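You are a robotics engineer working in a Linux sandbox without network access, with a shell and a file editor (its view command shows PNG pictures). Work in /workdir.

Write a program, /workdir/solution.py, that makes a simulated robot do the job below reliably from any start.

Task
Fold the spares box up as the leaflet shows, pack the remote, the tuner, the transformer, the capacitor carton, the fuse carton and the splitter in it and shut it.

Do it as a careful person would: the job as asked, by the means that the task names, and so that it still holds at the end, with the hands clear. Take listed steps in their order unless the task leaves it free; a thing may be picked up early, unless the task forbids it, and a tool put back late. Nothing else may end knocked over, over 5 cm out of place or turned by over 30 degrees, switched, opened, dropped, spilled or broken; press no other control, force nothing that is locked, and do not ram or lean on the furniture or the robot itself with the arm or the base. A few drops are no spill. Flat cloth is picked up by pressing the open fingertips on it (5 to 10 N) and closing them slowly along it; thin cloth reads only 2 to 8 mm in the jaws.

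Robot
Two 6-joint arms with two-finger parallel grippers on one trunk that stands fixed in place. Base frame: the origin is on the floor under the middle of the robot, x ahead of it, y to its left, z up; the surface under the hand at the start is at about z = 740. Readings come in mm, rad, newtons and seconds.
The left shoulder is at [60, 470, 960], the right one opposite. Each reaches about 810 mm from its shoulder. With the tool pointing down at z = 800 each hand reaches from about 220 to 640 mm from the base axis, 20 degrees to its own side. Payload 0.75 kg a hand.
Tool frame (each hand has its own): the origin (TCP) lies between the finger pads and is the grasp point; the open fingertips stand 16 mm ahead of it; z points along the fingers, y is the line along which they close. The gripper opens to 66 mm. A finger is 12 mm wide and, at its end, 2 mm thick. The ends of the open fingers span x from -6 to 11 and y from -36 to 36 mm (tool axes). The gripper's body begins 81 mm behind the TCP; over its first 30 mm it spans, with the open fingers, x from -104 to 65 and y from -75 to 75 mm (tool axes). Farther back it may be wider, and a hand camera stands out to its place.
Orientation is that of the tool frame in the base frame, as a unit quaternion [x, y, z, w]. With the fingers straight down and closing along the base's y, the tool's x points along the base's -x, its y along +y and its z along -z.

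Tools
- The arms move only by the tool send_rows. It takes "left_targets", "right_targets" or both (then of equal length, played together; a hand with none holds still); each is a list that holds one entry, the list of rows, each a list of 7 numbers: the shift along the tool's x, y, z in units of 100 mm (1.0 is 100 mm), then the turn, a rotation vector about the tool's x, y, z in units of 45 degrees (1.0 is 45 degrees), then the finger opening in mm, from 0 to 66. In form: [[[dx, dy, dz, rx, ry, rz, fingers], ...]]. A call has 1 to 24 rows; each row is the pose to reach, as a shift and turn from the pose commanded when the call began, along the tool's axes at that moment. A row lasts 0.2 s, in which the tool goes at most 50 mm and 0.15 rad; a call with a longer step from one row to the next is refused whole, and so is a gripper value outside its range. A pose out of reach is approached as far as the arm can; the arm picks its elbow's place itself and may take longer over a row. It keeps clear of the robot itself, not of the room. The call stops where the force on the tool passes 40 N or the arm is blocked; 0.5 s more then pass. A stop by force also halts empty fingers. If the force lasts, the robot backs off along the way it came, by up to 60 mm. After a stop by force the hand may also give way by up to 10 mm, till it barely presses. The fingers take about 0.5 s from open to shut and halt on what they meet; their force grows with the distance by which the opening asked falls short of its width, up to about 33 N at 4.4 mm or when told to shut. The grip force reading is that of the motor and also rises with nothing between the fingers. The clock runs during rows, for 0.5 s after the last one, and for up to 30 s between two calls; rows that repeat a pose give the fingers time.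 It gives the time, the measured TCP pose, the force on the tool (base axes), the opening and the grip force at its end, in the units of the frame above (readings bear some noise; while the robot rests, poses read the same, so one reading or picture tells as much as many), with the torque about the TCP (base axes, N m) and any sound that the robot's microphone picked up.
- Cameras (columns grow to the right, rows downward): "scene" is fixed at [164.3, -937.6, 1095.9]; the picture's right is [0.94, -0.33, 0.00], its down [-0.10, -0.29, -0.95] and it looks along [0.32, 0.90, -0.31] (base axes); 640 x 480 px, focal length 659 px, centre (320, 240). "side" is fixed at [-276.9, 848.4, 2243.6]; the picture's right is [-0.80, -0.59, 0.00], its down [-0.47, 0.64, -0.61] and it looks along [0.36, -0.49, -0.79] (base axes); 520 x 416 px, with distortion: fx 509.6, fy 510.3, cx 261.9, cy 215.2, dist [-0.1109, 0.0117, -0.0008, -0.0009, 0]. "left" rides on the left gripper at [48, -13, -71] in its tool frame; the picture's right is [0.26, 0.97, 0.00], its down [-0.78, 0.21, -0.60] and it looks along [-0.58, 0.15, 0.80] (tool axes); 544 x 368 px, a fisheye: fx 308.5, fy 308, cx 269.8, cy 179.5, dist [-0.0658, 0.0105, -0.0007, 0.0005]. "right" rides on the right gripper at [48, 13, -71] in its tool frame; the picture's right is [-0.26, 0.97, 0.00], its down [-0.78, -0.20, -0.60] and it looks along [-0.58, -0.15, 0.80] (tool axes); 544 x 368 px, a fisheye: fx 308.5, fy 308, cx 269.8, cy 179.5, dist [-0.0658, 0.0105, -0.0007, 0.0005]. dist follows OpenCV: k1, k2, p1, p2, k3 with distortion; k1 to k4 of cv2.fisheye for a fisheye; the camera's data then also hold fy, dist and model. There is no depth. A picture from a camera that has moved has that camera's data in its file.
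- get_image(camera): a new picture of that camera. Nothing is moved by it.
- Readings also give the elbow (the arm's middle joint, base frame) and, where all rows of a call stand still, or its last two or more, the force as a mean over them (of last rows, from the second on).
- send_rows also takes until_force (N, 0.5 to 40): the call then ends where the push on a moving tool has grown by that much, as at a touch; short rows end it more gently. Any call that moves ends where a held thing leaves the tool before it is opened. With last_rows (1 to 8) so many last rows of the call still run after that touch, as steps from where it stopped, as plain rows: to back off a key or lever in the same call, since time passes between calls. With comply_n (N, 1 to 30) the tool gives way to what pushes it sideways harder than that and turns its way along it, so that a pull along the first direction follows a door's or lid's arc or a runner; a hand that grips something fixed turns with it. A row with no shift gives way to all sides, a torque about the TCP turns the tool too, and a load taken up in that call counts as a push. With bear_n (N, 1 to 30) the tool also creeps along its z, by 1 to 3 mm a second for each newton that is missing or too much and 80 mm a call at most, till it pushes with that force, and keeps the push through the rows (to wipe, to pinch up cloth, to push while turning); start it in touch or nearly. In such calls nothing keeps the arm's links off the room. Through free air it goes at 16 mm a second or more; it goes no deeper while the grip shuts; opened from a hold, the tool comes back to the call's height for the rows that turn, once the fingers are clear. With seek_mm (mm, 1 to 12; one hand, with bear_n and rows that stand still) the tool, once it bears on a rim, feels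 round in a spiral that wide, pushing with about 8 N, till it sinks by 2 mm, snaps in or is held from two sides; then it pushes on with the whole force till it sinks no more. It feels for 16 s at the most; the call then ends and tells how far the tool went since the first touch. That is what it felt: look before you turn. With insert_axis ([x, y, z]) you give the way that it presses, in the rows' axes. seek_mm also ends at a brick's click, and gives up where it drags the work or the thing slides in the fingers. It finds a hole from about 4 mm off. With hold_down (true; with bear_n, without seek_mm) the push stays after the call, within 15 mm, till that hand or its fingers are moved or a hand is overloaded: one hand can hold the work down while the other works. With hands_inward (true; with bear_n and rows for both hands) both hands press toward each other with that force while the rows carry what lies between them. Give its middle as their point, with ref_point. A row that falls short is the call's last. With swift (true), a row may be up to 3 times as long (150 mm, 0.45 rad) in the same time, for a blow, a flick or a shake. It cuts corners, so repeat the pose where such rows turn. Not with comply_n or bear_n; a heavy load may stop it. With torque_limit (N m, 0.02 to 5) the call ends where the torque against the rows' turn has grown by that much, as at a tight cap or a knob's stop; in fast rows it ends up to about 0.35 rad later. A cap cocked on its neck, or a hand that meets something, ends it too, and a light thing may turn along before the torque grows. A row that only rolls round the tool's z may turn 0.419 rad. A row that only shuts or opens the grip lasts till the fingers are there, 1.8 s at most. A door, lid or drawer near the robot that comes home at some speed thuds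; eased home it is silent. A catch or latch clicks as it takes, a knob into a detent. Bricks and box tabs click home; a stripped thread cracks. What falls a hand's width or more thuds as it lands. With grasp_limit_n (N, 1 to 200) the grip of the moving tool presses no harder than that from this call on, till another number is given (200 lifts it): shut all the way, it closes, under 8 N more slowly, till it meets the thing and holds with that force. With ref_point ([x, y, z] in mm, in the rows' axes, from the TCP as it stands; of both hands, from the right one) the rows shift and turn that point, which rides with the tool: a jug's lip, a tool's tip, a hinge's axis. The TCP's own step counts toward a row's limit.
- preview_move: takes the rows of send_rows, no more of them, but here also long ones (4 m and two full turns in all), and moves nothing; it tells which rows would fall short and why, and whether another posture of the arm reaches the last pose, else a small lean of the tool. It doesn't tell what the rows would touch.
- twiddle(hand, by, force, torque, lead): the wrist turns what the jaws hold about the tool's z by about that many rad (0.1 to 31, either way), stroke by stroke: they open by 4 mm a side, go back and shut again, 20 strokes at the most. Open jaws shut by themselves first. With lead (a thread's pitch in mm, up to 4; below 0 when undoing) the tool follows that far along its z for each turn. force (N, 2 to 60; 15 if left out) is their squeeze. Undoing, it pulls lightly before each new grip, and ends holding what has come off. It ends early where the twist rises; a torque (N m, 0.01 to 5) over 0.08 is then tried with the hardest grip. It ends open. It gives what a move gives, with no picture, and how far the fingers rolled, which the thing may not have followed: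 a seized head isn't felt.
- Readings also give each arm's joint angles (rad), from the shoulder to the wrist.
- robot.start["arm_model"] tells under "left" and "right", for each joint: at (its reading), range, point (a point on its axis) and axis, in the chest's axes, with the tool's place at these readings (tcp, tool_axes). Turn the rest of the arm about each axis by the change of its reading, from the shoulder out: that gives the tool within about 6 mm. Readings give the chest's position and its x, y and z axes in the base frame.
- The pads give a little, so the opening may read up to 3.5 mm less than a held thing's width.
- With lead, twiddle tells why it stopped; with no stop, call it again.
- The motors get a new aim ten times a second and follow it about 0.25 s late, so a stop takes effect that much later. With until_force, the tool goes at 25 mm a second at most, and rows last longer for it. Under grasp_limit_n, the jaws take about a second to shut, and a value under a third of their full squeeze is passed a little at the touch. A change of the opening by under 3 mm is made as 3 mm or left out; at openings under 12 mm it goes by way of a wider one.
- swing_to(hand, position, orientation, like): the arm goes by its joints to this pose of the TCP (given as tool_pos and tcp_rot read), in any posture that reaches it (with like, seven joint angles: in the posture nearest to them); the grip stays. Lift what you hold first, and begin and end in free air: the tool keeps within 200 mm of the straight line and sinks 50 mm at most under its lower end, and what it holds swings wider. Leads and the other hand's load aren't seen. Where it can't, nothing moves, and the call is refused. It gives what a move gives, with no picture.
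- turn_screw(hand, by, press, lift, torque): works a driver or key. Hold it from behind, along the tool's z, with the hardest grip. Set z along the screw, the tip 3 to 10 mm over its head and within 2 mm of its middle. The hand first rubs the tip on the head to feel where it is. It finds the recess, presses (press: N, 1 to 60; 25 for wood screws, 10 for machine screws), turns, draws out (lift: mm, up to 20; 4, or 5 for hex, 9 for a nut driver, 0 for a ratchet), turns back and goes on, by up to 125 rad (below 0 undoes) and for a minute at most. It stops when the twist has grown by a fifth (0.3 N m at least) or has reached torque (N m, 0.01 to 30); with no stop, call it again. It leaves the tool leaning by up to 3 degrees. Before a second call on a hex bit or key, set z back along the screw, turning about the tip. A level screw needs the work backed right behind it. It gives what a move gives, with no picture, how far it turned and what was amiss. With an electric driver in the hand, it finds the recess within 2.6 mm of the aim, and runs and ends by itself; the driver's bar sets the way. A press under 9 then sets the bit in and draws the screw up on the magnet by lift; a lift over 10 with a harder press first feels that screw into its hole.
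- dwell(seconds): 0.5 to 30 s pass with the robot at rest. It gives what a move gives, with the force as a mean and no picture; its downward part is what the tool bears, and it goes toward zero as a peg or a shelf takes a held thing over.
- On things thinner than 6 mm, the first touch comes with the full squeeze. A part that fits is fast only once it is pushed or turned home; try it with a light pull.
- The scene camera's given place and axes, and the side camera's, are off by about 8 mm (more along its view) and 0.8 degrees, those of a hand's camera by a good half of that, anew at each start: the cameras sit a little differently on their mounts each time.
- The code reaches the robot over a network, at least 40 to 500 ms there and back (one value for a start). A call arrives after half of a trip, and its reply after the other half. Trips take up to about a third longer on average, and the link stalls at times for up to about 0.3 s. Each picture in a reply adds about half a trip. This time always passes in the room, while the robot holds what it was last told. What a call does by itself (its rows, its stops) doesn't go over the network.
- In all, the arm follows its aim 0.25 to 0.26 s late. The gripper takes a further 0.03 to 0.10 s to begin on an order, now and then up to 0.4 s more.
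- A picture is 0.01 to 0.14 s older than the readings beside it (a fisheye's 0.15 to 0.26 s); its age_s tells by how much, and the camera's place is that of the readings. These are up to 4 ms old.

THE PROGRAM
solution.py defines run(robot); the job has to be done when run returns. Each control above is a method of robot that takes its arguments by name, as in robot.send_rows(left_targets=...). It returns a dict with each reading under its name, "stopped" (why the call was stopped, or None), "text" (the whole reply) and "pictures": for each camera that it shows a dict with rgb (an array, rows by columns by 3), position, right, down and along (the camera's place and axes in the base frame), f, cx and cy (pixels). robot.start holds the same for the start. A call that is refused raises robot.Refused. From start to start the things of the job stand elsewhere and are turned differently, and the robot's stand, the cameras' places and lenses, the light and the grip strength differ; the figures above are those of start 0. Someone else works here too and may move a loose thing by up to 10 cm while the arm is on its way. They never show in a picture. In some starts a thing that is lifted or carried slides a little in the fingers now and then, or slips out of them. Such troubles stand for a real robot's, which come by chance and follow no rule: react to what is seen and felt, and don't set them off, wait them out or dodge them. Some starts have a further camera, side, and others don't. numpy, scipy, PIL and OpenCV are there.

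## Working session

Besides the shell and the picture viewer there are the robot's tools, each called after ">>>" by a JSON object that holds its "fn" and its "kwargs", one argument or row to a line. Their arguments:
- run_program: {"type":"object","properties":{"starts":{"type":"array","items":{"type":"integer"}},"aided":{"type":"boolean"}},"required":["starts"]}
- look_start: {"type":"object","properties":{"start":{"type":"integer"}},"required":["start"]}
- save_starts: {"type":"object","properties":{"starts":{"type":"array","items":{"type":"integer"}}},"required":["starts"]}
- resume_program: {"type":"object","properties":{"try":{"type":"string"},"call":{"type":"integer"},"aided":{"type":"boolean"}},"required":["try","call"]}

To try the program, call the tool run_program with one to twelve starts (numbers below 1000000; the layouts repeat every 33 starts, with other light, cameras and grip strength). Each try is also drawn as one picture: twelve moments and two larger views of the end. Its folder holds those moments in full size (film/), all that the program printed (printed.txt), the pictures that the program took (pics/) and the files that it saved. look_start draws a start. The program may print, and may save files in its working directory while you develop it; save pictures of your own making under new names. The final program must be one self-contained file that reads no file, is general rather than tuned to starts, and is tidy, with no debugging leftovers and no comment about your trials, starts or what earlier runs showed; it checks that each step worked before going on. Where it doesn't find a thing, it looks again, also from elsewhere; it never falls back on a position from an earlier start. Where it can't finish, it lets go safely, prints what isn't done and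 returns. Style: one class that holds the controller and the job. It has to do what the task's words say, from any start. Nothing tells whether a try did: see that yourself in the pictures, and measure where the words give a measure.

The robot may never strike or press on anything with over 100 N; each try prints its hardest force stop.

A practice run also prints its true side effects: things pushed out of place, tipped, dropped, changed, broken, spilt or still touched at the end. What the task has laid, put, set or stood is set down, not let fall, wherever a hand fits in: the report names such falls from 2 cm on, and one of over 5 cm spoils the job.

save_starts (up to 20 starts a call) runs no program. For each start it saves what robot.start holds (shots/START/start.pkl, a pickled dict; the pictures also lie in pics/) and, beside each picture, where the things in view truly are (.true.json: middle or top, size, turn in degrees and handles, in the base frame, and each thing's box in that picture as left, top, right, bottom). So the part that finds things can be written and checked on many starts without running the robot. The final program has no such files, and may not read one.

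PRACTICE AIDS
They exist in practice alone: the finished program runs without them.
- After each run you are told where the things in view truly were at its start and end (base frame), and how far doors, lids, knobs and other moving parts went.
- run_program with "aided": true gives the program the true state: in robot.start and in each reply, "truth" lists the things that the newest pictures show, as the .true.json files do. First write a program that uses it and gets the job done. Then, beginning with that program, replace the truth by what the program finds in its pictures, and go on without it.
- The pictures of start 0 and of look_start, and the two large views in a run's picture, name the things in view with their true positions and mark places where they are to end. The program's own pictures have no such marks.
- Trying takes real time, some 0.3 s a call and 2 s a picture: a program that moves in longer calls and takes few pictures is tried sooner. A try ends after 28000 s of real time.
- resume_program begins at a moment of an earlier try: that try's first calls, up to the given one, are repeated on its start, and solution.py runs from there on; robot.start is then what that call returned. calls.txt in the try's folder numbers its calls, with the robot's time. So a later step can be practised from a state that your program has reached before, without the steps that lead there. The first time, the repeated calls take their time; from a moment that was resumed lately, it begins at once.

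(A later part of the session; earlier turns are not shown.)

>>> {"fn": "run_program", "kwargs": {
  "starts": [52,22,23,24,25,26,27,29,30,32],
  "aided": true
}}

```text
start 52: the program ran to its end; ended at 579 s after 396 calls; force stops 0; side effects: none; picture: runs/060_start52/film.png
truly, at the start (base frame, mm): spares box middle [416.0, -154.0, 741.0], turned 10.0 degrees; remote middle [349.0, 280.0, 749.0], turned 96.0 degrees; spares box inside top [416.0, -153.0, 743.0], turned 10.0 degrees; tuner middle [415.0, -413.0, 748.0], turned 3.0 degrees; transformer middle [586.0, 205.0, 756.0], turned 12.0 degrees; capacitor carton middle [303.0, -404.0, 755.0], turned 79.0 degrees; fuse carton middle [624.0, -367.0, 751.0], turned -78.0 degrees; splitter middle [480.0, -572.0, 750.0], turned 38.0 degrees; spares box left back ear middle [257.0, -67.0, 741.0], turned to 0.0 degrees (shut 90.0, open 0.0); spares box left lid wing middle [246.0, 48.0, 741.0], turned to 0.0 degrees (shut 90.0, open 0.0); spares box back wall middle [395.0, -41.0, 741.0], turned to -0.0 degrees (shut 90.0, open 0.0); spares box lid middle [375.0, 68.0, 741.0], turned to 0.0 degrees (shut 90.0, open 0.0); spares box left side middle [278.0, -180.0, 741.0], turned to 0.0 degrees (shut 90.0, open 0.0); spares box lid flap middle [356.0, 172.0, 741.0], turned to 0.0 degrees (shut 90.0, open 0.0); spares box right lid wing middle [503.0, 95.0, 741.0], turned to 0.0 degrees (shut 90.0, open 0.0); spares box right back ear middle [534.0, -16.0, 741.0], turned to 0.0 degrees (shut 90.0, open 0.0)
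truly, at the end (base frame, mm): spares box middle [384.0, -56.0, 741.0], turned 0.0 degrees; remote middle [348.0, 333.0, 749.0], turned 90.0 degrees; spares box inside top [384.0, -54.0, 743.0], turned 0.0 degrees; tuner middle [415.0, -413.0, 748.0], turned 3.0 degrees; transformer middle [586.0, 205.0, 756.0], turned 12.0 degrees; capacitor carton middle [303.0, -404.0, 755.0], turned 79.0 degrees; fuse carton middle [624.0, -367.0, 751.0], turned -78.0 degrees; splitter middle [480.0, -572.0, 750.0], turned 38.0 degrees; spares box inner wall middle [384.0, -226.0, 742.0], turned to 0.2 degrees (shut 90.0, open 0.0); spares box lid middle [385.0, 170.0, 741.0], turned to -0.0 degrees (shut 90.0, open 0.0); spares box wall top middle [384.0, -199.0, 742.0], turned to 0.0 degrees (shut 90.0, open 0.0); spares box front wall middle [384.0, -172.0, 742.0], turned to 0.0 degrees (shut 90.0, open 0.0); spares box lid flap middle [385.0, 276.0, 742.0], turned to 0.1 degrees (shut 90.0, open 0.0); spares box left lid wing middle [254.0, 174.0, 742.0], turned to 0.7 degrees (shut 90.0, open 0.0); spares box back wall middle [385.0, 60.0, 741.0], turned to 0.0 degrees (shut 90.0, open 0.0); spares box left front ear middle [244.0, -173.0, 742.0], turned to 1.0 degrees (shut 90.0, open 0.0)
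truly, parts that move: spares box left back ear turns from 90 (shut) to 0 (open) degrees: 0 at the start, 0 to 2.1 on the way, 1.1 at the end; spares box left lid wing turns from 90 (shut) to 0 (open) degrees: 0 at the start, 0 to 0.8 on the way, 0.7 at the end; spares box back wall turns from 90 (shut) to 0 (open) degrees: -0 at the start, -0.7 to -0 on the way, 0 at the end; spares box lid turns from 90 (shut) to 0 (open) degrees: 0 at the start, 0 to 0.3 on the way, -0 at the end; spares box left side turns from 90 (shut) to 0 (open) degrees: 0 at the start, -14.5 to 0.2 on the way, 0.1 at the end; spares box lid flap turns from 90 (shut) to 0 (open) degrees: 0 at the start, 0 to 0.1 on the way, 0.1 at the end; spares box right lid wing turns from 90 (shut) to 0 (open) degrees: 0 at the start, 0 to 0.1 on the way, 0.1 at the end; spares box right back ear turns from 90 (shut) to 0 (open) degrees: 0 at the start, 0 to 0.1 on the way, -0 at the end

start 22: the program ran to its end; ended at 339 s after 194 calls; force stops 0; side effects: none; picture: runs/060_start22/film.png
truly, at the start (base frame, mm): spares box middle [393.0, -31.0, 741.0], turned -2.0 degrees; remote middle [370.0, 486.0, 749.0], turned 36.0 degrees; spares box inside top [393.0, -29.0, 743.0], turned -2.0 degrees; tuner middle [603.0, -339.0, 748.0], turned -13.0 degrees; transformer middle [504.0, 444.0, 756.0], turned 146.0 degrees; capacitor carton middle [257.0, -326.0, 755.0], turned 163.0 degrees; fuse carton middle [481.0, -293.0, 751.0], turned -35.0 degrees; splitter middle [575.0, -247.0, 750.0], turned 20.0 degrees; spares box inner wall middle [386.0, -200.0, 741.0], turned to 0.0 degrees (shut 90.0, open 0.0); spares box wall top middle [387.0, -174.0, 741.0], turned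 to -0.0 degrees (shut 90.0, open 0.0); spares box front wall middle [388.0, -146.0, 741.0], turned to -0.0 degrees (shut 90.0, open 0.0); spares box back wall middle [398.0, 85.0, 741.0], turned to -0.0 degrees (shut 90.0, open 0.0); spares box left front ear middle [248.0, -142.0, 741.0], turned to -0.0 degrees (shut 90.0, open 0.0); spares box left back ear middle [258.0, 91.0, 741.0], turned to 0.0 degrees (shut 90.0, open 0.0); spares box lid middle [403.0, 195.0, 741.0], turned to 0.0 degrees (shut 90.0, open 0.0); spares box right front ear middle [529.0, -154.0, 741.0], turned to -0.0 degrees (shut 90.0, open 0.0)
truly, at the end (base frame, mm): spares box middle [393.0, -31.0, 741.0], turned -2.0 degrees; remote middle [370.0, 486.0, 749.0], turned 36.0 degrees; spares box inside top [393.0, -29.0, 743.0], turned -2.0 degrees; tuner middle [603.0, -339.0, 748.0], turned -13.0 degrees; transformer middle [504.0, 444.0, 756.0], turned 146.0 degrees; capacitor carton middle [257.0, -326.0, 755.0], turned 163.0 degrees; fuse carton middle [481.0, -293.0, 751.0], turned -35.0 degrees; splitter middle [575.0, -247.0, 750.0], turned 20.0 degrees; valve carton middle [268.0, 613.0, 775.0], turned -80.0 degrees; heat paste bottle middle [310.0, 672.0, 784.0], turned -100.0 degrees; spares box lid flap middle [408.0, 301.0, 741.0], turned to 0.0 degrees (shut 90.0, open 0.0); reflector screen middle [420.0, -513.0, 785.0], turned -90.0 degrees; fuse tin middle [268.0, 731.0, 769.0], turned -80.0 degrees; spares box inner wall middle [386.0, -200.0, 741.0], turned to 0.0 degrees (shut 90.0, open 0.0); spares box wall top middle [387.0, -174.0, 741.0], turned to -0.0 degrees (shut 90.0, open 0.0); spares box front wall middle [388.0, -146.0, 741.0], turned to -0.0 degrees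 (shut 90.0, open 0.0)
truly, parts that move: spares box inner wall turns from 90 (shut) to 0 (open) degrees: 0 at the start, 0 to 0 on the way, 0 at the end; spares box wall top turns from 90 (shut) to 0 (open) degrees: -0 at the start, -0 to -0 on the way, -0 at the end; spares box front wall turns from 90 (shut) to 0 (open) degrees: -0 at the start, -0 to -0 on the way, -0 at the end; spares box back wall turns from 90 (shut) to 0 (open) degrees: -0 at the start, -0 to -0 on the way, -0 at the end; spares box left front ear turns from 90 (shut) to 0 (open) degrees: -0 at the start, -0 to -0 on the way, -0 at the end; spares box left back ear turns from 90 (shut) to 0 (open) degrees: 0 at the start, 0 to 0 on the way, 0 at the end; spares box lid turns from 90 (shut) to 0 (open) degrees: 0 at the start, 0 to 0 on the way, 0 at the end; spares box right front ear turns from 90 (shut) to 0 (open) degrees: -0 at the start, -0 to -0 on the way, -0 at the end

start 23: the program ran to its end; ended at 1412 s after 800 calls; force stops 0; side effects: sp transformer was dropped, not set down; sp fuses was dropped, not set down; transformer was let fall 18 cm into its place; fuse carton was let fall 6 cm into its place; picture: runs/060_start23/film.png
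truly, at the start (base frame, mm): spares box middle [359.0, -33.0, 741.0], turned 15.0 degrees; remote middle [504.0, 324.0, 749.0], turned 129.0 degrees; spares box inside top [358.0, -32.0, 743.0], turned 15.0 degrees; tuner middle [288.0, -424.0, 748.0], turned -53.0 degrees; transformer middle [247.0, 340.0, 756.0], turned 91.0 degrees; capacitor carton middle [431.0, -321.0, 755.0], turned 79.0 degrees; fuse carton middle [391.0, -462.0, 751.0], turned 59.0 degrees; splitter middle [504.0, -323.0, 750.0], turned -68.0 degrees; spares box back wall middle [329.0, 79.0, 741.0], turned to -0.0 degrees (shut 90.0, open 0.0); spares box right back ear middle [465.0, 114.0, 741.0], turned to 0.0 degrees (shut 90.0, open 0.0); spares box lid middle [301.0, 186.0, 741.0], turned to 0.0 degrees (shut 90.0, open 0.0); spares box right side middle [495.0, 3.0, 741.0], turned to 0.0 degrees (shut 90.0, open 0.0); spares box left back ear middle [193.0, 42.0, 741.0], turned to 0.0 degrees (shut 90.0, open 0.0); spares box right lid wing middle [426.0, 222.0, 741.0], turned to 0.0 degrees (shut 90.0, open 0.0); spares box left side middle [223.0, -69.0, 741.0], turned to 0.0 degrees (shut 90.0, open 0.0); spares box left lid wing middle [174.0, 155.0, 741.0], turned to 0.0 degrees (shut 90.0, open 0.0)
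truly, at the end (base frame, mm): spares box middle [372.0, -43.0, 741.0], turned 0.0 degrees; remote middle [369.0, 16.0, 752.0], turned 90.0 degrees; spares box inside top [372.0, -41.0, 743.0], turned 0.0 degrees; tuner middle [440.0, -44.0, 751.0], turned 2.0 degrees; transformer middle [300.0, -38.0, 759.0], turned 170.0 degrees; capacitor carton middle [364.0, -38.0, 758.0], turned 1.0 degrees; fuse carton middle [336.0, -88.0, 754.0], turned -1.0 degrees; splitter middle [402.0, -91.0, 753.0], turned -3.0 degrees; spares box wall top middle [371.0, -132.0, 790.0], turned to 80.5 degrees (shut 90.0, open 0.0); spares box front wall middle [371.0, -135.0, 766.0], turned to 89.5 degrees (shut 90.0, open 0.0); spares box inner wall middle [371.0, -128.0, 767.0], turned to 98.5 degrees (shut 90.0, open 0.0); spares box lid flap middle [371.0, -124.0, 763.0], turned to 88.5 degrees (shut 90.0, open 0.0); spares box left front ear middle [284.0, -131.0, 766.0], turned to 89.6 degrees (shut 90.0, open 0.0); spares box right front ear middle [459.0, -132.0, 766.0], turned to 89.6 degrees (shut 90.0, open 0.0); spares box back wall middle [373.0, 48.0, 766.0], turned to 90.3 degrees (shut 90.0, open 0.0); spares box lid middle [372.0, -38.0, 786.0], turned to 91.8 degrees (shut 90.0, open 0.0)
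truly, parts that move: spares box back wall turns from 90 (shut) to 0 (open) degrees: -0 at the start, -0.7 to 90.5 on the way, 90.3 at the end; spares box right back ear turns from 90 (shut) to 0 (open) degrees: 0 at the start, -28 to 152.5 on the way, 89.8 at the end; spares box lid turns from 90 (shut) to 0 (open) degrees: 0 at the start, -5.8 to 91.8 on the way, 91.8 at the end; spares box right side turns from 90 (shut) to 0 (open) degrees: 0 at the start, 0 to 146.9 on the way, 88.8 at the end; spares box left back ear turns from 90 (shut) to 0 (open) degrees: 0 at the start, -18.6 to 153.7 on the way, 89.8 at the end; spares box right lid wing turns from 90 (shut) to 0 (open) degrees: 0 at the start, 0 to 157.6 on the way, 93.1 at the end; spares box left side turns from 90 (shut) to 0 (open) degrees: 0 at the start, 0 to 142.9 on the way, 88.7 at the end; spares box left lid wing turns from 90 (shut) to 0 (open) degrees: 0 at the start, -1.3 to 158.8 on the way, 94.3 at the end

start 24: the program ran to its end; ended at 1309 s after 798 calls; force stops 1, the hardest at 40 N; side effects: sp caps was dropped, not set down; capacitor carton was let fall 5 cm into its place; picture: runs/060_start24/film.png
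truly, at the start (base frame, mm): spares box middle [386.0, -174.0, 741.0], turned 18.0 degrees; remote middle [407.0, 258.0, 749.0], turned 34.0 degrees; spares box inside top [386.0, -172.0, 743.0], turned 18.0 degrees; tuner middle [312.0, -513.0, 748.0], turned 93.0 degrees; transformer middle [555.0, 337.0, 756.0], turned 85.0 degrees; capacitor carton middle [523.0, -450.0, 755.0], turned 36.0 degrees; fuse carton middle [392.0, -426.0, 751.0], turned -91.0 degrees; splitter middle [429.0, -505.0, 750.0], turned -23.0 degrees; spares box lid middle [316.0, 41.0, 741.0], turned to 0.0 degrees (shut 90.0, open 0.0); spares box back wall middle [350.0, -64.0, 741.0], turned to -0.0 degrees (shut 90.0, open 0.0); spares box right lid wing middle [439.0, 85.0, 741.0], turned to 0.0 degrees (shut 90.0, open 0.0); spares box right back ear middle [484.0, -21.0, 741.0], turned to 0.0 degrees (shut 90.0, open 0.0); spares box lid flap middle [282.0, 142.0, 741.0], turned to 0.0 degrees (shut 90.0, open 0.0); spares box left lid wing middle [190.0, 3.0, 741.0], turned to 0.0 degrees (shut 90.0, open 0.0); spares box left back ear middle [217.0, -108.0, 741.0], turned to 0.0 degrees (shut 90.0, open 0.0); spares box right side middle [520.0, -130.0, 741.0], turned to 0.0 degrees (shut 90.0, open 0.0)
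truly, at the end (base frame, mm): spares box middle [368.0, -47.0, 741.0], turned -1.0 degrees; remote middle [365.0, 12.0, 764.0], turned 93.0 degrees; spares box inside top [368.0, -45.0, 743.0], turned -1.0 degrees; tuner middle [423.0, -46.0, 751.0], turned 179.0 degrees; transformer middle [292.0, -45.0, 759.0], turned 178.0 degrees; capacitor carton middle [361.0, -41.0, 758.0], turned -5.0 degrees; fuse carton middle [332.0, -91.0, 754.0], turned -179.0 degrees; splitter middle [400.0, -93.0, 753.0], turned -4.0 degrees; spares box wall top middle [366.0, -135.0, 790.0], turned to 81.0 degrees (shut 90.0, open 0.0); spares box lid flap middle [366.0, -127.0, 771.0], turned to 87.6 degrees (shut 90.0, open 0.0); spares box front wall middle [366.0, -138.0, 766.0], turned to 89.5 degrees (shut 90.0, open 0.0); spares box inner wall middle [366.0, -131.0, 767.0], turned to 98.0 degrees (shut 90.0, open 0.0); spares box left front ear middle [279.0, -133.0, 765.0], turned to 89.6 degrees (shut 90.0, open 0.0); spares box right front ear middle [453.0, -137.0, 766.0], turned to 89.6 degrees (shut 90.0, open 0.0); spares box lid middle [368.0, -40.0, 790.0], turned to 92.0 degrees (shut 90.0, open 0.0); spares box back wall middle [370.0, 46.0, 766.0], turned to 87.7 degrees (shut 90.0, open 0.0)
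truly, parts that move: spares box lid turns from 90 (shut) to 0 (open) degrees: 0 at the start, -5.7 to 92 on the way, 92 at the end; spares box back wall turns from 90 (shut) to 0 (open) degrees: -0 at the start, -0.3 to 90.5 on the way, 87.7 at the end; spares box right lid wing turns from 90 (shut) to 0 (open) degrees: 0 at the start, 0 to 153.8 on the way, 91.4 at the end; spares box right back ear turns from 90 (shut) to 0 (open) degrees: 0 at the start, -28.3 to 155.7 on the way, 90 at the end; spares box lid flap turns from 90 (shut) to 0 (open) degrees: 0 at the start, -16.2 to 127.1 on the way, 87.6 at the end; spares box left lid wing turns from 90 (shut) to 0 (open) degrees: 0 at the start, 0 to 154.7 on the way, 91.8 at the end; spares box left back ear turns from 90 (shut) to 0 (open) degrees: 0 at the start, -29 to 153.2 on the way, 89.5 at the end; spares box right side turns from 90 (shut) to 0 (open) degrees: 0 at the start, -0.1 to 146.9 on the way, 89.4 at the end

start 25: the program ran to its end; ended at 1447 s after 782 calls; force stops 0; side effects: none; picture: runs/060_start25/film.png
truly, at the start (base frame, mm): spares box middle [408.0, -158.0, 741.0], turned -1.0 degrees; remote middle [453.0, 283.0, 749.0], turned 64.0 degrees; spares box inside top [408.0, -157.0, 743.0], turned -1.0 degrees; tuner middle [537.0, -400.0, 748.0], turned 58.0 degrees; transformer middle [329.0, 316.0, 756.0], turned -119.0 degrees; capacitor carton middle [375.0, -402.0, 755.0], turned -72.0 degrees; fuse carton middle [491.0, -518.0, 751.0], turned 154.0 degrees; splitter middle [336.0, -550.0, 750.0], turned 52.0 degrees; spares box left back ear middle [271.0, -40.0, 741.0], turned to 0.0 degrees (shut 90.0, open 0.0); spares box left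 lid wing middle [283.0, 74.0, 741.0], turned to 0.0 degrees (shut 90.0, open 0.0); spares box back wall middle [411.0, -43.0, 741.0], turned to -0.0 degrees (shut 90.0, open 0.0); spares box lid middle [414.0, 68.0, 741.0], turned to 0.0 degrees (shut 90.0, open 0.0); spares box left side middle [268.0, -155.0, 741.0], turned to 0.0 degrees (shut 90.0, open 0.0); spares box inner wall middle [404.0, -328.0, 741.0], turned to 0.0 degrees (shut 90.0, open 0.0); spares box wall top middle [405.0, -301.0, 741.0], turned to -0.0 degrees (shut 90.0, open 0.0); spares box lid flap middle [416.0, 174.0, 741.0], turned to 0.0 degrees (shut 90.0, open 0.0)
truly, at the end (base frame, mm): spares box middle [395.0, -47.0, 741.0], turned -2.0 degrees; remote middle [396.0, 10.0, 752.0], turned 88.0 degrees; spares box inside top [395.0, -45.0, 743.0], turned -2.0 degrees; tuner middle [457.0, -50.0, 751.0], turned 178.0 degrees; transformer middle [318.0, -43.0, 759.0], turned -2.0 degrees; capacitor carton middle [381.0, -43.0, 758.0], turned -4.0 degrees; fuse carton middle [359.0, -93.0, 754.0], turned 178.0 degrees; splitter middle [423.0, -93.0, 753.0], turned -3.0 degrees; spares box wall top middle [392.0, -135.0, 790.0], turned to 80.2 degrees (shut 90.0, open 0.0); spares box lid flap middle [393.0, -127.0, 772.0], turned to 87.6 degrees (shut 90.0, open 0.0); spares box front wall middle [392.0, -139.0, 766.0], turned to 89.5 degrees (shut 90.0, open 0.0); spares box inner wall middle [392.0, -132.0, 767.0], turned to 98.8 degrees (shut 90.0, open 0.0); spares box right front ear middle [480.0, -138.0, 766.0], turned to 89.6 degrees (shut 90.0, open 0.0); spares box lid middle [395.0, -40.0, 791.0], turned to 91.9 degrees (shut 90.0, open 0.0); spares box back wall middle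 [398.0, 46.0, 766.0], turned to 87.3 degrees (shut 90.0, open 0.0); spares box left back ear middle [308.0, 44.0, 765.0], turned to 90.0 degrees (shut 90.0, open 0.0)
truly, parts that move: spares box left back ear turns from 90 (shut) to 0 (open) degrees: 0 at the start, -23.8 to 157.5 on the way, 90 at the end; spares box left lid wing turns from 90 (shut) to 0 (open) degrees: 0 at the start, 0 to 152.7 on the way, 90.8 at the end; spares box back wall turns from 90 (shut) to 0 (open) degrees: -0 at the start, -0.6 to 90.5 on the way, 87.3 at the end; spares box lid turns from 90 (shut) to 0 (open) degrees: 0 at the start, -6.8 to 91.9 on the way, 91.9 at the end; spares box left side turns from 90 (shut) to 0 (open) degrees: 0 at the start, 0 to 144.8 on the way, 90.2 at the end; spares box inner wall turns from 90 (shut) to 0 (open) degrees: 0 at the start, 0 to 108.2 on the way, 98.8 at the end; spares box wall top turns from 90 (shut) to 0 (open) degrees: -0 at the start, -0.2 to 98 on the way, 80.2 at the end; spares box lid flap turns from 90 (shut) to 0 (open) degrees: 0 at the start, -17.5 to 130.6 on the way, 87.6 at the end

start 26: the program ran to its end; ended at 1037 s after 641 calls; force stops 0; side effects: spares box lid is still touched; spares box flap is still touched; picture: runs/060_start26/film.png
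truly, at the start (base frame, mm): spares box middle [296.0, -77.0, 741.0], turned -5.0 degrees; remote middle [387.0, 341.0, 749.0], turned -77.0 degrees; spares box inside top [297.0, -76.0, 743.0], turned -5.0 degrees; tuner middle [518.0, -327.0, 748.0], turned -144.0 degrees; transformer middle [521.0, 325.0, 756.0], turned -177.0 degrees; capacitor carton middle [394.0, -416.0, 755.0], turned -106.0 degrees; fuse carton middle [297.0, -460.0, 751.0], turned -67.0 degrees; splitter middle [310.0, -384.0, 750.0], turned 132.0 degrees; spares box right front ear middle [426.0, -207.0, 741.0], turned to -0.0 degrees (shut 90.0, open 0.0); spares box inner wall middle [281.0, -247.0, 741.0], turned to 0.0 degrees (shut 90.0, open 0.0); reflector screen middle [370.0, -613.0, 785.0], turned -90.0 degrees; spares box wall top middle [284.0, -220.0, 741.0], turned to -0.0 degrees (shut 90.0, open 0.0); spares box back wall middle [307.0, 38.0, 741.0], turned to -0.0 degrees (shut 90.0, open 0.0); spares box front wall middle [286.0, -193.0, 741.0], turned to -0.0 degrees (shut 90.0, open 0.0); spares box left back ear middle [167.0, 50.0, 741.0], turned to 0.0 degrees (shut 90.0, open 0.0); spares box lid middle [316.0, 148.0, 741.0], turned to 0.0 degrees (shut 90.0, open 0.0)
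truly, at the end (base frame, mm): spares box middle [470.0, 120.0, 742.0], turned -164.0 degrees; remote middle [286.0, 189.0, 749.0], turned -75.0 degrees; spares box inside top [470.0, 118.0, 744.0], turned -164.0 degrees; tuner middle [518.0, -327.0, 748.0], turned -144.0 degrees; transformer middle [521.0, 325.0, 756.0], turned -177.0 degrees; capacitor carton middle [394.0, -416.0, 755.0], turned -106.0 degrees; fuse carton middle [297.0, -460.0, 751.0], turned -67.0 degrees; splitter middle [310.0, -384.0, 750.0], turned 132.0 degrees; spares box lid flap middle [498.0, 19.0, 931.0], turned to 5.4 degrees (shut 90.0, open 0.0); spares box lid middle [503.0, 0.0, 827.0], turned to 100.1 degrees (shut 90.0, open 0.0); spares box right lid wing middle [391.0, -12.0, 827.0], turned to 91.3 degrees (shut 90.0, open 0.0); spares box right back ear middle [407.0, 10.0, 766.0], turned to 88.7 degrees (shut 90.0, open 0.0); spares box back wall middle [501.0, 8.0, 741.0], turned to 0.1 degrees (shut 90.0, open 0.0); spares box left lid wing middle [605.0, 48.0, 827.0], turned to 93.4 degrees (shut 90.0, open 0.0); spares box left back ear middle [580.0, 59.0, 766.0], turned to 90.7 degrees (shut 90.0, open 0.0); spares box right side middle [358.0, 88.0, 766.0], turned to 89.4 degrees (shut 90.0, open 0.0)
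truly, parts that move: spares box right front ear turns from 90 (shut) to 0 (open) degrees: -0 at the start, -40 to 149.7 on the way, 89.6 at the end; spares box inner wall turns from 90 (shut) to 0 (open) degrees: 0 at the start, 0 to 108.6 on the way, 101.3 at the end; spares box wall top turns from 90 (shut) to 0 (open) degrees: -0 at the start, -0.2 to 89.7 on the way, 77.7 at the end; spares box back wall turns from 90 (shut) to 0 (open) degrees: -0 at the start, -0.3 to 90.5 on the way, 0.1 at the end; spares box front wall turns from 90 (shut) to 0 (open) degrees: -0 at the start, -0 to 90.6 on the way, 89.5 at the end; spares box left back ear turns from 90 (shut) to 0 (open) degrees: 0 at the start, -23.8 to 158.8 on the way, 90.7 at the end; spares box lid turns from 90 (shut) to 0 (open) degrees: 0 at the start, -5.5 to 100.1 on the way, 100.1 at the end; spares box lid flap turns from 90 (shut) to 0 (open) degrees: 0 at the start, -17.2 to 101.4 on the way, 5.4 at the end

start 27: the program ran to its end; ended at 1848 s after 1005 calls; force stops 0; side effects: sp splitter was dropped, not set down; splitter was let fall 8 cm into its place; picture: runs/060_start27/film.png
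truly, at the start (base frame, mm): spares box middle [378.0, -19.0, 741.0], turned 18.0 degrees; remote middle [482.0, 452.0, 749.0], turned 104.0 degrees; spares box inside top [377.0, -17.0, 743.0], turned 18.0 degrees; tuner middle [492.0, -372.0, 748.0], turned -43.0 degrees; transformer middle [513.0, 362.0, 756.0], turned -134.0 degrees; capacitor carton middle [400.0, -389.0, 755.0], turned 80.0 degrees; fuse carton middle [663.0, -108.0, 751.0], turned -157.0 degrees; splitter middle [296.0, -300.0, 750.0], turned 65.0 degrees; spares box back wall middle [341.0, 91.0, 741.0], turned to -0.0 degrees (shut 90.0, open 0.0); spares box right back ear middle [475.0, 135.0, 741.0], turned to 0.0 degrees (shut 90.0, open 0.0); spares box lid middle [306.0, 196.0, 741.0], turned to 0.0 degrees (shut 90.0, open 0.0); spares box right lid wing middle [429.0, 240.0, 741.0], turned to 0.0 degrees (shut 90.0, open 0.0); spares box wall top middle [423.0, -154.0, 741.0], turned to -0.0 degrees (shut 90.0, open 0.0); spares box inner wall middle [432.0, -180.0, 741.0], turned to -0.0 degrees (shut 90.0, open 0.0); spares box front wall middle [415.0, -128.0, 741.0], turned to -0.0 degrees (shut 90.0, open 0.0); spares box left front ear middle [282.0, -175.0, 741.0], turned to -0.0 degrees (shut 90.0, open 0.0)
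truly, at the end (base frame, mm): spares box middle [370.0, -31.0, 741.0], turned 0.0 degrees; remote middle [370.0, 29.0, 752.0], turned 89.0 degrees; spares box inside top [370.0, -29.0, 743.0], turned 0.0 degrees; tuner middle [435.0, -27.0, 751.0], turned -1.0 degrees; transformer middle [300.0, -28.0, 759.0], turned 179.0 degrees; capacitor carton middle [359.0, -29.0, 758.0], turned -1.0 degrees; fuse carton middle [326.0, -76.0, 758.0], turned -180.0 degrees; splitter middle [355.0, -174.0, 750.0], turned 134.0 degrees; spares box lid flap middle [371.0, 238.0, 891.0], turned to 57.8 degrees (shut 90.0, open 0.0); spares box left lid wing middle [260.0, 162.0, 838.0], turned to 91.8 degrees (shut 90.0, open 0.0); spares box lid middle [371.0, 170.0, 821.0], turned to -0.3 degrees (shut 90.0, open 0.0); spares box right lid wing middle [482.0, 161.0, 838.0], turned to 92.9 degrees (shut 90.0, open 0.0); spares box wall top middle [370.0, -119.0, 790.0], turned to 80.4 degrees (shut 90.0, open 0.0); spares box front wall middle [370.0, -122.0, 766.0], turned to 89.5 degrees (shut 90.0, open 0.0); spares box inner wall middle [370.0, -115.0, 767.0], turned to 98.6 degrees (shut 90.0, open 0.0); spares box left front ear middle [283.0, -119.0, 766.0], turned to 89.6 degrees (shut 90.0, open 0.0)
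truly, parts that move: spares box back wall turns from 90 (shut) to 0 (open) degrees: -0 at the start, -0.2 to 90.5 on the way, 36.3 at the end; spares box right back ear turns from 90 (shut) to 0 (open) degrees: 0 at the start, -38.7 to 155 on the way, 88.5 at the end; spares box lid turns from 90 (shut) to 0 (open) degrees: 0 at the start, -5.4 to 11.9 on the way, -0.3 at the end; spares box right lid wing turns from 90 (shut) to 0 (open) degrees: 0 at the start, 0 to 156 on the way, 92.9 at the end; spares box wall top turns from 90 (shut) to 0 (open) degrees: -0 at the start, -0.2 to 97.3 on the way, 80.4 at the end; spares box inner wall turns from 90 (shut) to 0 (open) degrees: -0 at the start, -0 to 107.6 on the way, 98.6 at the end; spares box front wall turns from 90 (shut) to 0 (open) degrees: -0 at the start, -0 to 90.6 on the way, 89.5 at the end; spares box left front ear turns from 90 (shut) to 0 (open) degrees: -0 at the start, -28 to 149 on the way, 89.6 at the end

start 29: the program ran to its end; ended at 1464 s after 865 calls; force stops 0; side effects: sp transformer was dropped, not set down; sp splitter was dropped, not set down; splitter was let fall 5 cm into its place; picture: runs/060_start29/film.png
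truly, at the start (base frame, mm): spares box middle [407.0, -203.0, 741.0], turned 18.0 degrees; remote middle [311.0, 240.0, 749.0], turned -51.0 degrees; spares box inside top [406.0, -202.0, 743.0], turned 18.0 degrees; tuner middle [568.0, -569.0, 748.0], turned -103.0 degrees; transformer middle [432.0, 199.0, 756.0], turned 160.0 degrees; capacitor carton middle [503.0, -433.0, 755.0], turned -169.0 degrees; fuse carton middle [324.0, -492.0, 751.0], turned -46.0 degrees; splitter middle [450.0, -552.0, 750.0], turned -173.0 degrees; spares box lid middle [338.0, 12.0, 741.0], turned to 0.0 degrees (shut 90.0, open 0.0); spares box left lid wing middle [213.0, -24.0, 741.0], turned to 0.0 degrees (shut 90.0, open 0.0); spares box back wall middle [371.0, -93.0, 741.0], turned to -0.0 degrees (shut 90.0, open 0.0); spares box left back ear middle [238.0, -136.0, 741.0], turned to 0.0 degrees (shut 90.0, open 0.0); spares box lid flap middle [306.0, 114.0, 741.0], turned to 0.0 degrees (shut 90.0, open 0.0); spares box right lid wing middle [462.0, 55.0, 741.0], turned to 0.0 degrees (shut 90.0, open 0.0); spares box left side middle [272.0, -246.0, 741.0], turned to 0.0 degrees (shut 90.0, open 0.0); spares box right back ear middle [506.0, -51.0, 741.0], turned to 0.0 degrees (shut 90.0, open 0.0)
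truly, at the end (base frame, mm): spares box middle [385.0, -97.0, 741.0], turned -1.0 degrees; remote middle [335.0, -81.0, 752.0], turned -92.0 degrees; spares box inside top [385.0, -95.0, 743.0], turned -1.0 degrees; tuner middle [466.0, -92.0, 751.0], turned -173.0 degrees; transformer middle [333.0, -69.0, 777.0], turned -179.0 degrees; capacitor carton middle [416.0, -78.0, 770.0], turned 168.0 degrees; fuse carton middle [349.0, -137.0, 754.0], turned -3.0 degrees; splitter middle [420.0, -204.0, 750.0], turned 179.0 degrees; spares box lid flap middle [386.0, -30.0, 951.0], turned to 71.6 degrees (shut 90.0, open 0.0); spares box wall top middle [382.0, -185.0, 790.0], turned to 81.6 degrees (shut 90.0, open 0.0); spares box lid middle [387.0, 7.0, 864.0], turned to 49.7 degrees (shut 90.0, open 0.0); spares box left lid wing middle [274.0, -9.0, 864.0], turned to 87.9 degrees (shut 90.0, open 0.0); spares box inner wall middle [382.0, -181.0, 767.0], turned to 97.4 degrees (shut 90.0, open 0.0); spares box front wall middle [382.0, -188.0, 766.0], turned to 89.5 degrees (shut 90.0, open 0.0); spares box left front ear middle [295.0, -183.0, 766.0], turned to 89.6 degrees (shut 90.0, open 0.0); spares box right front ear middle [470.0, -187.0, 766.0], turned to 89.6 degrees (shut 90.0, open 0.0)
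truly, parts that move: spares box lid turns from 90 (shut) to 0 (open) degrees: 0 at the start, -5.3 to 84.3 on the way, 49.7 at the end; spares box left lid wing turns from 90 (shut) to 0 (open) degrees: 0 at the start, 0 to 156.8 on the way, 87.9 at the end; spares box back wall turns from 90 (shut) to 0 (open) degrees: -0 at the start, -0.5 to 90.5 on the way, 51.9 at the end; spares box left back ear turns from 90 (shut) to 0 (open) degrees: 0 at the start, -27.9 to 153.9 on the way, 88 at the end; spares box lid flap turns from 90 (shut) to 0 (open) degrees: 0 at the start, -14.3 to 127.3 on the way, 71.6 at the end; spares box right lid wing turns from 90 (shut) to 0 (open) degrees: 0 at the start, 0 to 152.7 on the way, 87.7 at the end; spares box left side turns from 90 (shut) to 0 (open) degrees: 0 at the start, 0 to 146.8 on the way, 89.3 at the end; spares box right back ear turns from 90 (shut) to 0 (open) degrees: 0 at the start, -27.4 to 154.2 on the way, 88.3 at the end

start 30: the program ran to its end; ended at 1240 s after 800 calls; force stops 3, the hardest at 56 N; side effects: none; picture: runs/060_start30/film.png
truly, at the start (base frame, mm): spares box middle [364.0, -224.0, 741.0], turned 6.0 degrees; remote middle [274.0, 259.0, 749.0], turned -52.0 degrees; spares box inside top [363.0, -223.0, 743.0], turned 6.0 degrees; tuner middle [373.0, -571.0, 748.0], turned -151.0 degrees; transformer middle [390.0, 178.0, 756.0], turned -126.0 degrees; capacitor carton middle [292.0, -620.0, 755.0], turned 59.0 degrees; fuse carton middle [303.0, -501.0, 751.0], turned 174.0 degrees; splitter middle [439.0, -474.0, 750.0], turned 29.0 degrees; spares box lid middle [340.0, 1.0, 741.0], turned to 0.0 degrees (shut 90.0, open 0.0); spares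 box left lid wing middle [210.0, -9.0, 741.0], turned to 0.0 degrees (shut 90.0, open 0.0); spares box back wall middle [352.0, -109.0, 741.0], turned to -0.0 degrees (shut 90.0, open 0.0); spares box left back ear middle [212.0, -124.0, 741.0], turned to 0.0 degrees (shut 90.0, open 0.0); spares box lid flap middle [329.0, 106.0, 741.0], turned to 0.0 degrees (shut 90.0, open 0.0); spares box right lid wing middle [470.0, 18.0, 741.0], turned to 0.0 degrees (shut 90.0, open 0.0); spares box left side middle [224.0, -239.0, 741.0], turned to 0.0 degrees (shut 90.0, open 0.0); spares box right back ear middle [491.0, -95.0, 741.0], turned to 0.0 degrees (shut 90.0, open 0.0)
truly, at the end (base frame, mm): spares box middle [361.0, -34.0, 741.0], turned 1.0 degrees; remote middle [417.0, 78.0, 752.0], turned -88.0 degrees; spares box inside top [361.0, -33.0, 743.0], turned 1.0 degrees; tuner middle [417.0, -32.0, 751.0], turned -177.0 degrees; transformer middle [289.0, -32.0, 759.0], turned 3.0 degrees; capacitor carton middle [357.0, -29.0, 758.0], turned -180.0 degrees; fuse carton middle [328.0, -79.0, 754.0], turned -177.0 degrees; splitter middle [394.0, -77.0, 753.0], turned 3.0 degrees; spares box wall top middle [363.0, -123.0, 790.0], turned to 77.3 degrees (shut 90.0, open 0.0); spares box left lid wing middle [245.0, 193.0, 761.0], turned to 92.0 degrees (shut 90.0, open 0.0); spares box front wall middle [363.0, -126.0, 766.0], turned to 89.6 degrees (shut 90.0, open 0.0); spares box inner wall middle [363.0, -119.0, 767.0], turned to 101.6 degrees (shut 90.0, open 0.0); spares box lid flap middle [355.0, 289.0, 759.0], turned to 57.4 degrees (shut 90.0, open 0.0); spares box lid middle [357.0, 192.0, 742.0], turned to -1.2 degrees (shut 90.0, open 0.0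); spares box left front ear middle [275.0, -124.0, 766.0], turned to 89.6 degrees (shut 90.0, open 0.0); spares box right lid wing middle [468.0, 197.0, 761.0], turned to 91.9 degrees (shut 90.0, open 0.0)
truly, parts that move: spares box lid turns from 90 (shut) to 0 (open) degrees: 0 at the start, -6.2 to 12.5 on the way, -1.2 at the end; spares box left lid wing turns from 90 (shut) to 0 (open) degrees: 0 at the start, 0 to 155.6 on the way, 92 at the end; spares box back wall turns from 90 (shut) to 0 (open) degrees: -0 at the start, -0.2 to 90.5 on the way, 0.8 at the end; spares box left back ear turns from 90 (shut) to 0 (open) degrees: 0 at the start, -27.9 to 157.6 on the way, 89.1 at the end; spares box lid flap turns from 90 (shut) to 0 (open) degrees: 0 at the start, -17.3 to 101.9 on the way, 57.4 at the end; spares box right lid wing turns from 90 (shut) to 0 (open) degrees: 0 at the start, 0 to 154.8 on the way, 91.9 at the end; spares box left side turns from 90 (shut) to 0 (open) degrees: 0 at the start, 0 to 146.8 on the way, 90 at the end; spares box right back ear turns from 90 (shut) to 0 (open) degrees: 0 at the start, -37.6 to 156.5 on the way, 89.5 at the end

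start 32: the program ran to its end; ended at 1250 s after 792 calls; force stops 0; side effects: sp fuses was dropped, not set down; fuse carton was let fall 7 cm into its place; picture: runs/060_start32/film.png
truly, at the start (base frame, mm): spares box middle [403.0, -108.0, 741.0], turned -3.0 degrees; remote middle [340.0, 299.0, 749.0], turned 82.0 degrees; spares box inside top [403.0, -106.0, 743.0], turned -3.0 degrees; tuner middle [609.0, -361.0, 748.0], turned -133.0 degrees; transformer middle [437.0, 369.0, 756.0], turned 85.0 degrees; capacitor carton middle [343.0, -519.0, 755.0], turned 60.0 degrees; fuse carton middle [460.0, -436.0, 751.0], turned -11.0 degrees; splitter middle [562.0, -467.0, 750.0], turned -137.0 degrees; spares box inner wall middle [393.0, -278.0, 741.0], turned to 0.0 degrees (shut 90.0, open 0.0); spares box back wall middle [409.0, 8.0, 741.0], turned to -0.0 degrees (shut 90.0, open 0.0); spares box wall top middle [394.0, -251.0, 741.0], turned to -0.0 degrees (shut 90.0, open 0.0); spares box left back ear middle [269.0, 15.0, 741.0], turned to 0.0 degrees (shut 90.0, open 0.0); spares box lid middle [415.0, 118.0, 741.0], turned to 0.0 degrees (shut 90.0, open 0.0); spares box left lid wing middle [285.0, 129.0, 741.0], turned to 0.0 degrees (shut 90.0, open 0.0); spares box front wall middle [396.0, -224.0, 741.0], turned to -0.0 degrees (shut 90.0, open 0.0); reflector screen middle [470.0, -613.0, 785.0], turned -90.0 degrees
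truly, at the end (base frame, mm): spares box middle [397.0, -43.0, 741.0], turned -1.0 degrees; remote middle [393.0, 14.0, 752.0], turned 89.0 degrees; spares box inside top [397.0, -41.0, 743.0], turned -1.0 degrees; tuner middle [456.0, -46.0, 751.0], turned -179.0 degrees; transformer middle [321.0, -42.0, 759.0], turned -2.0 degrees; capacitor carton middle [390.0, -41.0, 758.0], turned 178.0 degrees; fuse carton middle [357.0, -89.0, 754.0], turned -1.0 degrees; splitter middle [438.0, -90.0, 753.0], turned 178.0 degrees; spares box wall top middle [396.0, -132.0, 790.0], turned to 77.9 degrees (shut 90.0, open 0.0); spares box front wall middle [396.0, -135.0, 766.0], turned to 89.5 degrees (shut 90.0, open 0.0); spares box inner wall middle [396.0, -128.0, 767.0], turned to 101.0 degrees (shut 90.0, open 0.0); spares box lid flap middle [397.0, -124.0, 763.0], turned to 88.5 degrees (shut 90.0, open 0.0); spares box left front ear middle [309.0, -131.0, 766.0], turned to 89.6 degrees (shut 90.0, open 0.0); spares box back wall middle [398.0, 48.0, 766.0], turned to 90.3 degrees (shut 90.0, open 0.0); spares box right front ear middle [484.0, -132.0, 766.0], turned to 89.6 degrees (shut 90.0, open 0.0); spares box lid middle [397.0, -38.0, 786.0], turned to 91.8 degrees (shut 90.0, open 0.0)
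truly, parts that move: spares box inner wall turns from 90 (shut) to 0 (open) degrees: 0 at the start, 0 to 110.1 on the way, 101 at the end; spares box back wall turns from 90 (shut) to 0 (open) degrees: -0 at the start, -0.3 to 90.5 on the way, 90.3 at the end; spares box wall top turns from 90 (shut) to 0 (open) degrees: -0 at the start, -0.1 to 91.3 on the way, 77.9 at the end; spares box left back ear turns from 90 (shut) to 0 (open) degrees: 0 at the start, -27.9 to 156.8 on the way, 89.8 at the end; spares box lid turns from 90 (shut) to 0 (open) degrees: 0 at the start, -9.2 to 91.8 on the way, 91.8 at the end; spares box left lid wing turns from 90 (shut) to 0 (open) degrees: 0 at the start, 0 to 156.7 on the way, 92.8 at the end; spares box front wall turns from 90 (shut) to 0 (open) degrees: -0 at the start, -0 to 90.6 on the way, 89.5 at the end; spares box left front ear turns from 90 (shut) to 0 (open) degrees: -0 at the start, -27.9 to 154.7 on the way, 89.6 at the end
```

```bash
cd /workdir; ./lg 060_start22 | grep -vE "^[0-9]+ m " | head -40; echo; ./lg 060_start52 | awk '/KEPT find/,0' | grep -E "places|share|LOOK|peek|TROUB|FAIL|!!" | head -12;  ./lg 060_start52 | grep -B6 -A4 peek | head -14; ./lg 060_start52 | head -3
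```

```text
59 share 0.93 (395,-27,-2) mat 196.0 -432.0 544.0 far 384 rem(236,-312,-18) e812 tun(608,-328,-18) e4 tra(496,448,-72) e5 cap(264,-324,-12) e3 fus(496,-296,48) e13 spl(580,-240,15) e1
60 KEPT find the blank and the spares t=111
60 . remote 21.3 right
68 SEEN remote (284,-330,-18) err (-83,-820,-54) False
68 . remote 24.5 right
72 SEEN remote (232,-314,-15) err (-135,-804,-51) False
72 . remote 20.3 right
76 SEEN remote (286,-330,-18) err (-81,-820,-54) False
76 . remote 22.6 right
80 SEEN remote (234,-314,-15) err (-133,-804,-51) False
80 . remote 20.6 right
84 SEEN remote (286,-330,-18) err (-81,-820,-54) False
84 . remote 22.6 right
88 SEEN remote (230,-314,-15) err (-137,-804,-51) False
88 . remote 19.3 right
92 SEEN remote (282,-330,-18) err (-85,-820,-54) False
92 . remote 26.2 right
135 SEEN remote (236,-312,-18) err (-131,-802,-54) False
135 . remote 21.3 right
139 SEEN remote (284,-330,-18) err (-83,-820,-54) False
139 . remote 24.5 right
143 SEEN remote (232,-314,-15) err (-135,-804,-51) False
143 . remote 20.3 right
185 SEEN remote (364,488,-54) err (-3,-2,90) False
185 . remote 1.0 left
193 SEEN remote (362,490,-54) err (-5,0,90) True
193 TROUBLE the remote cannot be taken
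193 FAILED make room the remote cannot be taken

90 LOOK make room 0.80 (429,-155,10) err [0.1 -0. 0.1]
102 LOOK fold the near side 0.69 (409,-82,3) err [0.6 0.6 -1. ]
112 LOOK fold the near side 0.72 (400,-61,1) err [0.6 1.7 -0.4]
119 peek ns=-10
127 LOOK fold the near side 0.72 (393,-66,0) err [0.9 0.2 -0.2] *ns=-1/13
151 LOOK fold the near side 0.72 (393,-67,0) err [1. 0. -0.2] *ns=0/13 *nfe=1/1 *nbe=1/0
175 LOOK fold the near side 0.70 (393,-68,0) err [0.5 -0.3 -0.3] *ns=0/10 *nfe=1/1 *nbe=1/1
199 LOOK fold the near side 0.71 (392,-68,0) err [-0. 0.9 -0.3] *ns=0/7 *nfe=1/1 *nbe=1/2
199 TROUBLE the near side does not stay as folded
206 peek fs=29
214 LOOK fold the near side 0.64 (382,-72,0) err [1.9 0.4 -0.2] *ns=-1/13 fs=13/5
225 LOOK fold the near side 0.70 (397,-58,0) err [1.4 1.3 -0.5]
112 LOOK fold the near side 0.72 (400,-61,1) err [0.6 1.7 -0.4]
113 m l (-129,-19,91) e(0,1,1) g0 r (169,-20,89) e(-2,0,-1) g65
114 m l (-129,-18,16) e(0,2,0) g0 r (170,-20,14) e(0,0,1) g65
115 m l (-131,-16,2) e(-2,4,-1) g0 r (171,-20,-1) e(1,0,-1) g65 Fl(-4,10,24)/(-6,16,32)
116 m r (163,-22,-1) e(-1,-2,-1) g66 Fl(-3,11,26)/(-5,15,32)
117 m r (81,-18,174) e(-12,2,-14) g65 l (-149,-21,-5) e(-20,-1,-8) g0
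119 peek ns=-10
120 m r (155,-14,16) e(-8,6,-3) g65 l (-153,-25,-1) e(-24,-5,-4) g0
121 m r (176,-20,15) e(0,0,-1) g65
122 m l (-128,-22,92) e(1,-2,2) g0 r (176,-21,89) e(0,-1,-1) g65
124 m l (-22,231,287) e(3,1,-3) g66 r (-26,-191,288) e(-1,-1,-2) g65
--
199 TROUBLE the near side does not stay as folded
200 m l (-132,-21,90) e(-3,-1,0) g0 r (171,-20,92) e(0,0,2) g65
59 places {'first crease': (np.float64(410.0), -55, 0), 'far work': (384, -55, 0), 'near work': (np.float64(400.0), -55, 0), 'far wing': (350, -100, 0), 'near wing': (380, -80, -15), 'packin
59 share 0.77 (429,-155,10) mat 264.0 -584.0 388.0 far 384 rem(360,280,6) e2 tun(424,-416,0) e6 tra(600,204,-6) e3 cap(316,-404,78) e2 fus(640,-380,9) e13 spl(496,-568,36) e4
60 KEPT find the blank and the spares t=113
```

```bash
cd /workdir && ./lg 060_start26 | awk '/KEPT pinch the near/,0' | cut -c1-150 | head -90
```

```text
464 KEPT pinch the near wing t=754
465 m r (1,-87,92) e(1,1,2) g40
466 m r (0,-88,39) e(0,0,2) g40
467 m r (0,-89,23) e(0,0,-1) g40
468 m r (0,-89,23) e(0,0,-1) g8
469 m r (0,-90,23) e(1,-1,-1) g8
470 m r (1,-88,24) e(1,0,0) g40
471 m r (1,-89,91) e(1,0,1) g40
472 m l (-21,231,289) e(4,1,-1) g65 r (-24,-191,291) e(1,-1,1) g65
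475 LOOK fold the flap 0.78 (370,-32,0) err [-1.1 1.8 0.2] Wt=78/85 flap=-6/0 fw=91/87
476 m l (-33,334,167) e(-3,-1,0) g49
477 m l (-33,285,134) e(-3,-1,0) g49
478 m l (-33,284,131) e(-3,-2,-3) g2
480 m l (-29,264,136) e(1,1,1) g2
482 m l (-29,273,141) e(1,0,1) g1
483 m l (-29,273,141) e(1,0,1) g25
484 m l (-28,267,203) e(2,-1,-3) g25
486 m l (-25,233,289) e(0,3,-1) g65 r (-25,-191,290) e(0,-1,0) g65
489 LOOK fold the flap 0.73 (374,-30,0) err [-1.6 1.8 0.3] Wt=78/85 *flap=58/60 nbe=90/85 fbe=88/84
490 KEPT fold the flap t=802
490 . remote 1.6 left
491 m l (-28,227,290) e(0,-1,0) g65
492 m l (-12,368,222) e(3,-1,2) g65
493 m r (-29,-193,291) e(0,-1,1) g65
494 m r (-15,-309,217) e(-2,1,-3) g65
495 m l (-13,369,222) e(2,-1,2) g65
496 m l (-9,363,205) e(3,-1,1) g65
497 m l (-10,364,150) e(2,0,0) g65
499 SEEN remote (386,340,12) err (-3,1,-89) True
499 . remote 1.6 left
500 m l (9,368,65) e(-2,-2,1) g65
501 m l (13,368,44) e(2,-2,2) g65
502 m l (11,369,29) e(0,-1,0) g65
503 m l (11,369,17) e(1,-1,1) g65
504 m l (12,371,5) e(1,1,1) g65
505 m l (10,372,2) e(0,2,-2) g0
505 TROUBLE the remote is not in the fingers
507 m l (11,372,2) e(0,0,0) g12
508 m l (10,370,89) e(0,-2,-1) g12
508 . remote 1.6 left
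509 m l (12,372,205) e(2,0,0) g12
510 m l (-11,366,206) e(3,-1,2) g65
511 m l (-14,364,151) e(0,-2,1) g65
513 SEEN remote (414,284,21) err (-1,0,-88) False
513 . remote 29.8 left
514 m l (-14,364,202) e(0,-3,-2) g65
515 m l (14,309,202) e(-1,3,-2) g65
516 m l (16,309,151) e(1,3,1) g65
518 SEEN remote (412,284,18) err (-3,0,89) True
518 . remote 31.8 left
519 m l (37,315,72) e(1,1,0) g51
520 m l (39,315,53) e(2,1,2) g51
521 m l (36,314,38) e(0,0,0) g51
522 m l (36,314,25) e(-1,0,0) g51
523 m l (36,315,13) e(0,1,0) g51
524 m l (39,317,16) e(2,3,3) g19
525 m l (37,319,46) e(1,5,-2) g0
525 TROUBLE the remote is not in the fingers
527 m l (37,318,44) e(0,0,-2) g12
528 m l (37,320,89) e(0,2,-1) g12
528 . remote 25.2 left
529 m l (37,319,202) e(0,1,-3) g12
530 m l (13,311,204) e(0,1,-1) g65
531 m l (15,309,150) e(2,-1,0) g65
533 SEEN remote (420,268,18) err (-2,0,90) True
533 . remote 63.3 left
534 m l (45,298,74) e(0,0,0) g65
535 m l (45,298,52) e(0,0,0) g65
536 m l (45,299,39) e(0,1,0) g65
537 m l (45,300,26) e(0,1,0) g65
538 m l (45,300,13) e(-1,2,-1) g65
539 m l (49,300,19) e(3,2,5) g0
539 TROUBLE the remote is not in the fingers
541 m l (49,299,21) e(0,0,2) g12
542 m l (47,301,88) e(-2,1,-2) g12
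542 . remote 58.7 left
543 m l (48,301,207) e(0,1,3) g12
544 m l (28,298,206) e(1,1,2) g65
545 m l (29,296,155) e(2,0,5) g65
547 SEEN remote (428,254,18) err (-3,0,90) True
547 . remote 79.4 left
548 m l (54,284,75) e(2,0,1) g65
549 m l (55,284,54) e(3,0,2) g65
550 m l (52,283,39) e(0,0,0) g65
551 m l (52,283,26) e(-1,-1,0) g65
552 m l (51,282,14) e(-1,-1,0) g65
553 m l (54,281,19) e(1,-3,5) g0
553 TROUBLE the remote is not in the fingers
555 m l (51,280,18) e(-3,0,-1) g12
556 m l (53,278,90) e(-1,-2,0) g12
```

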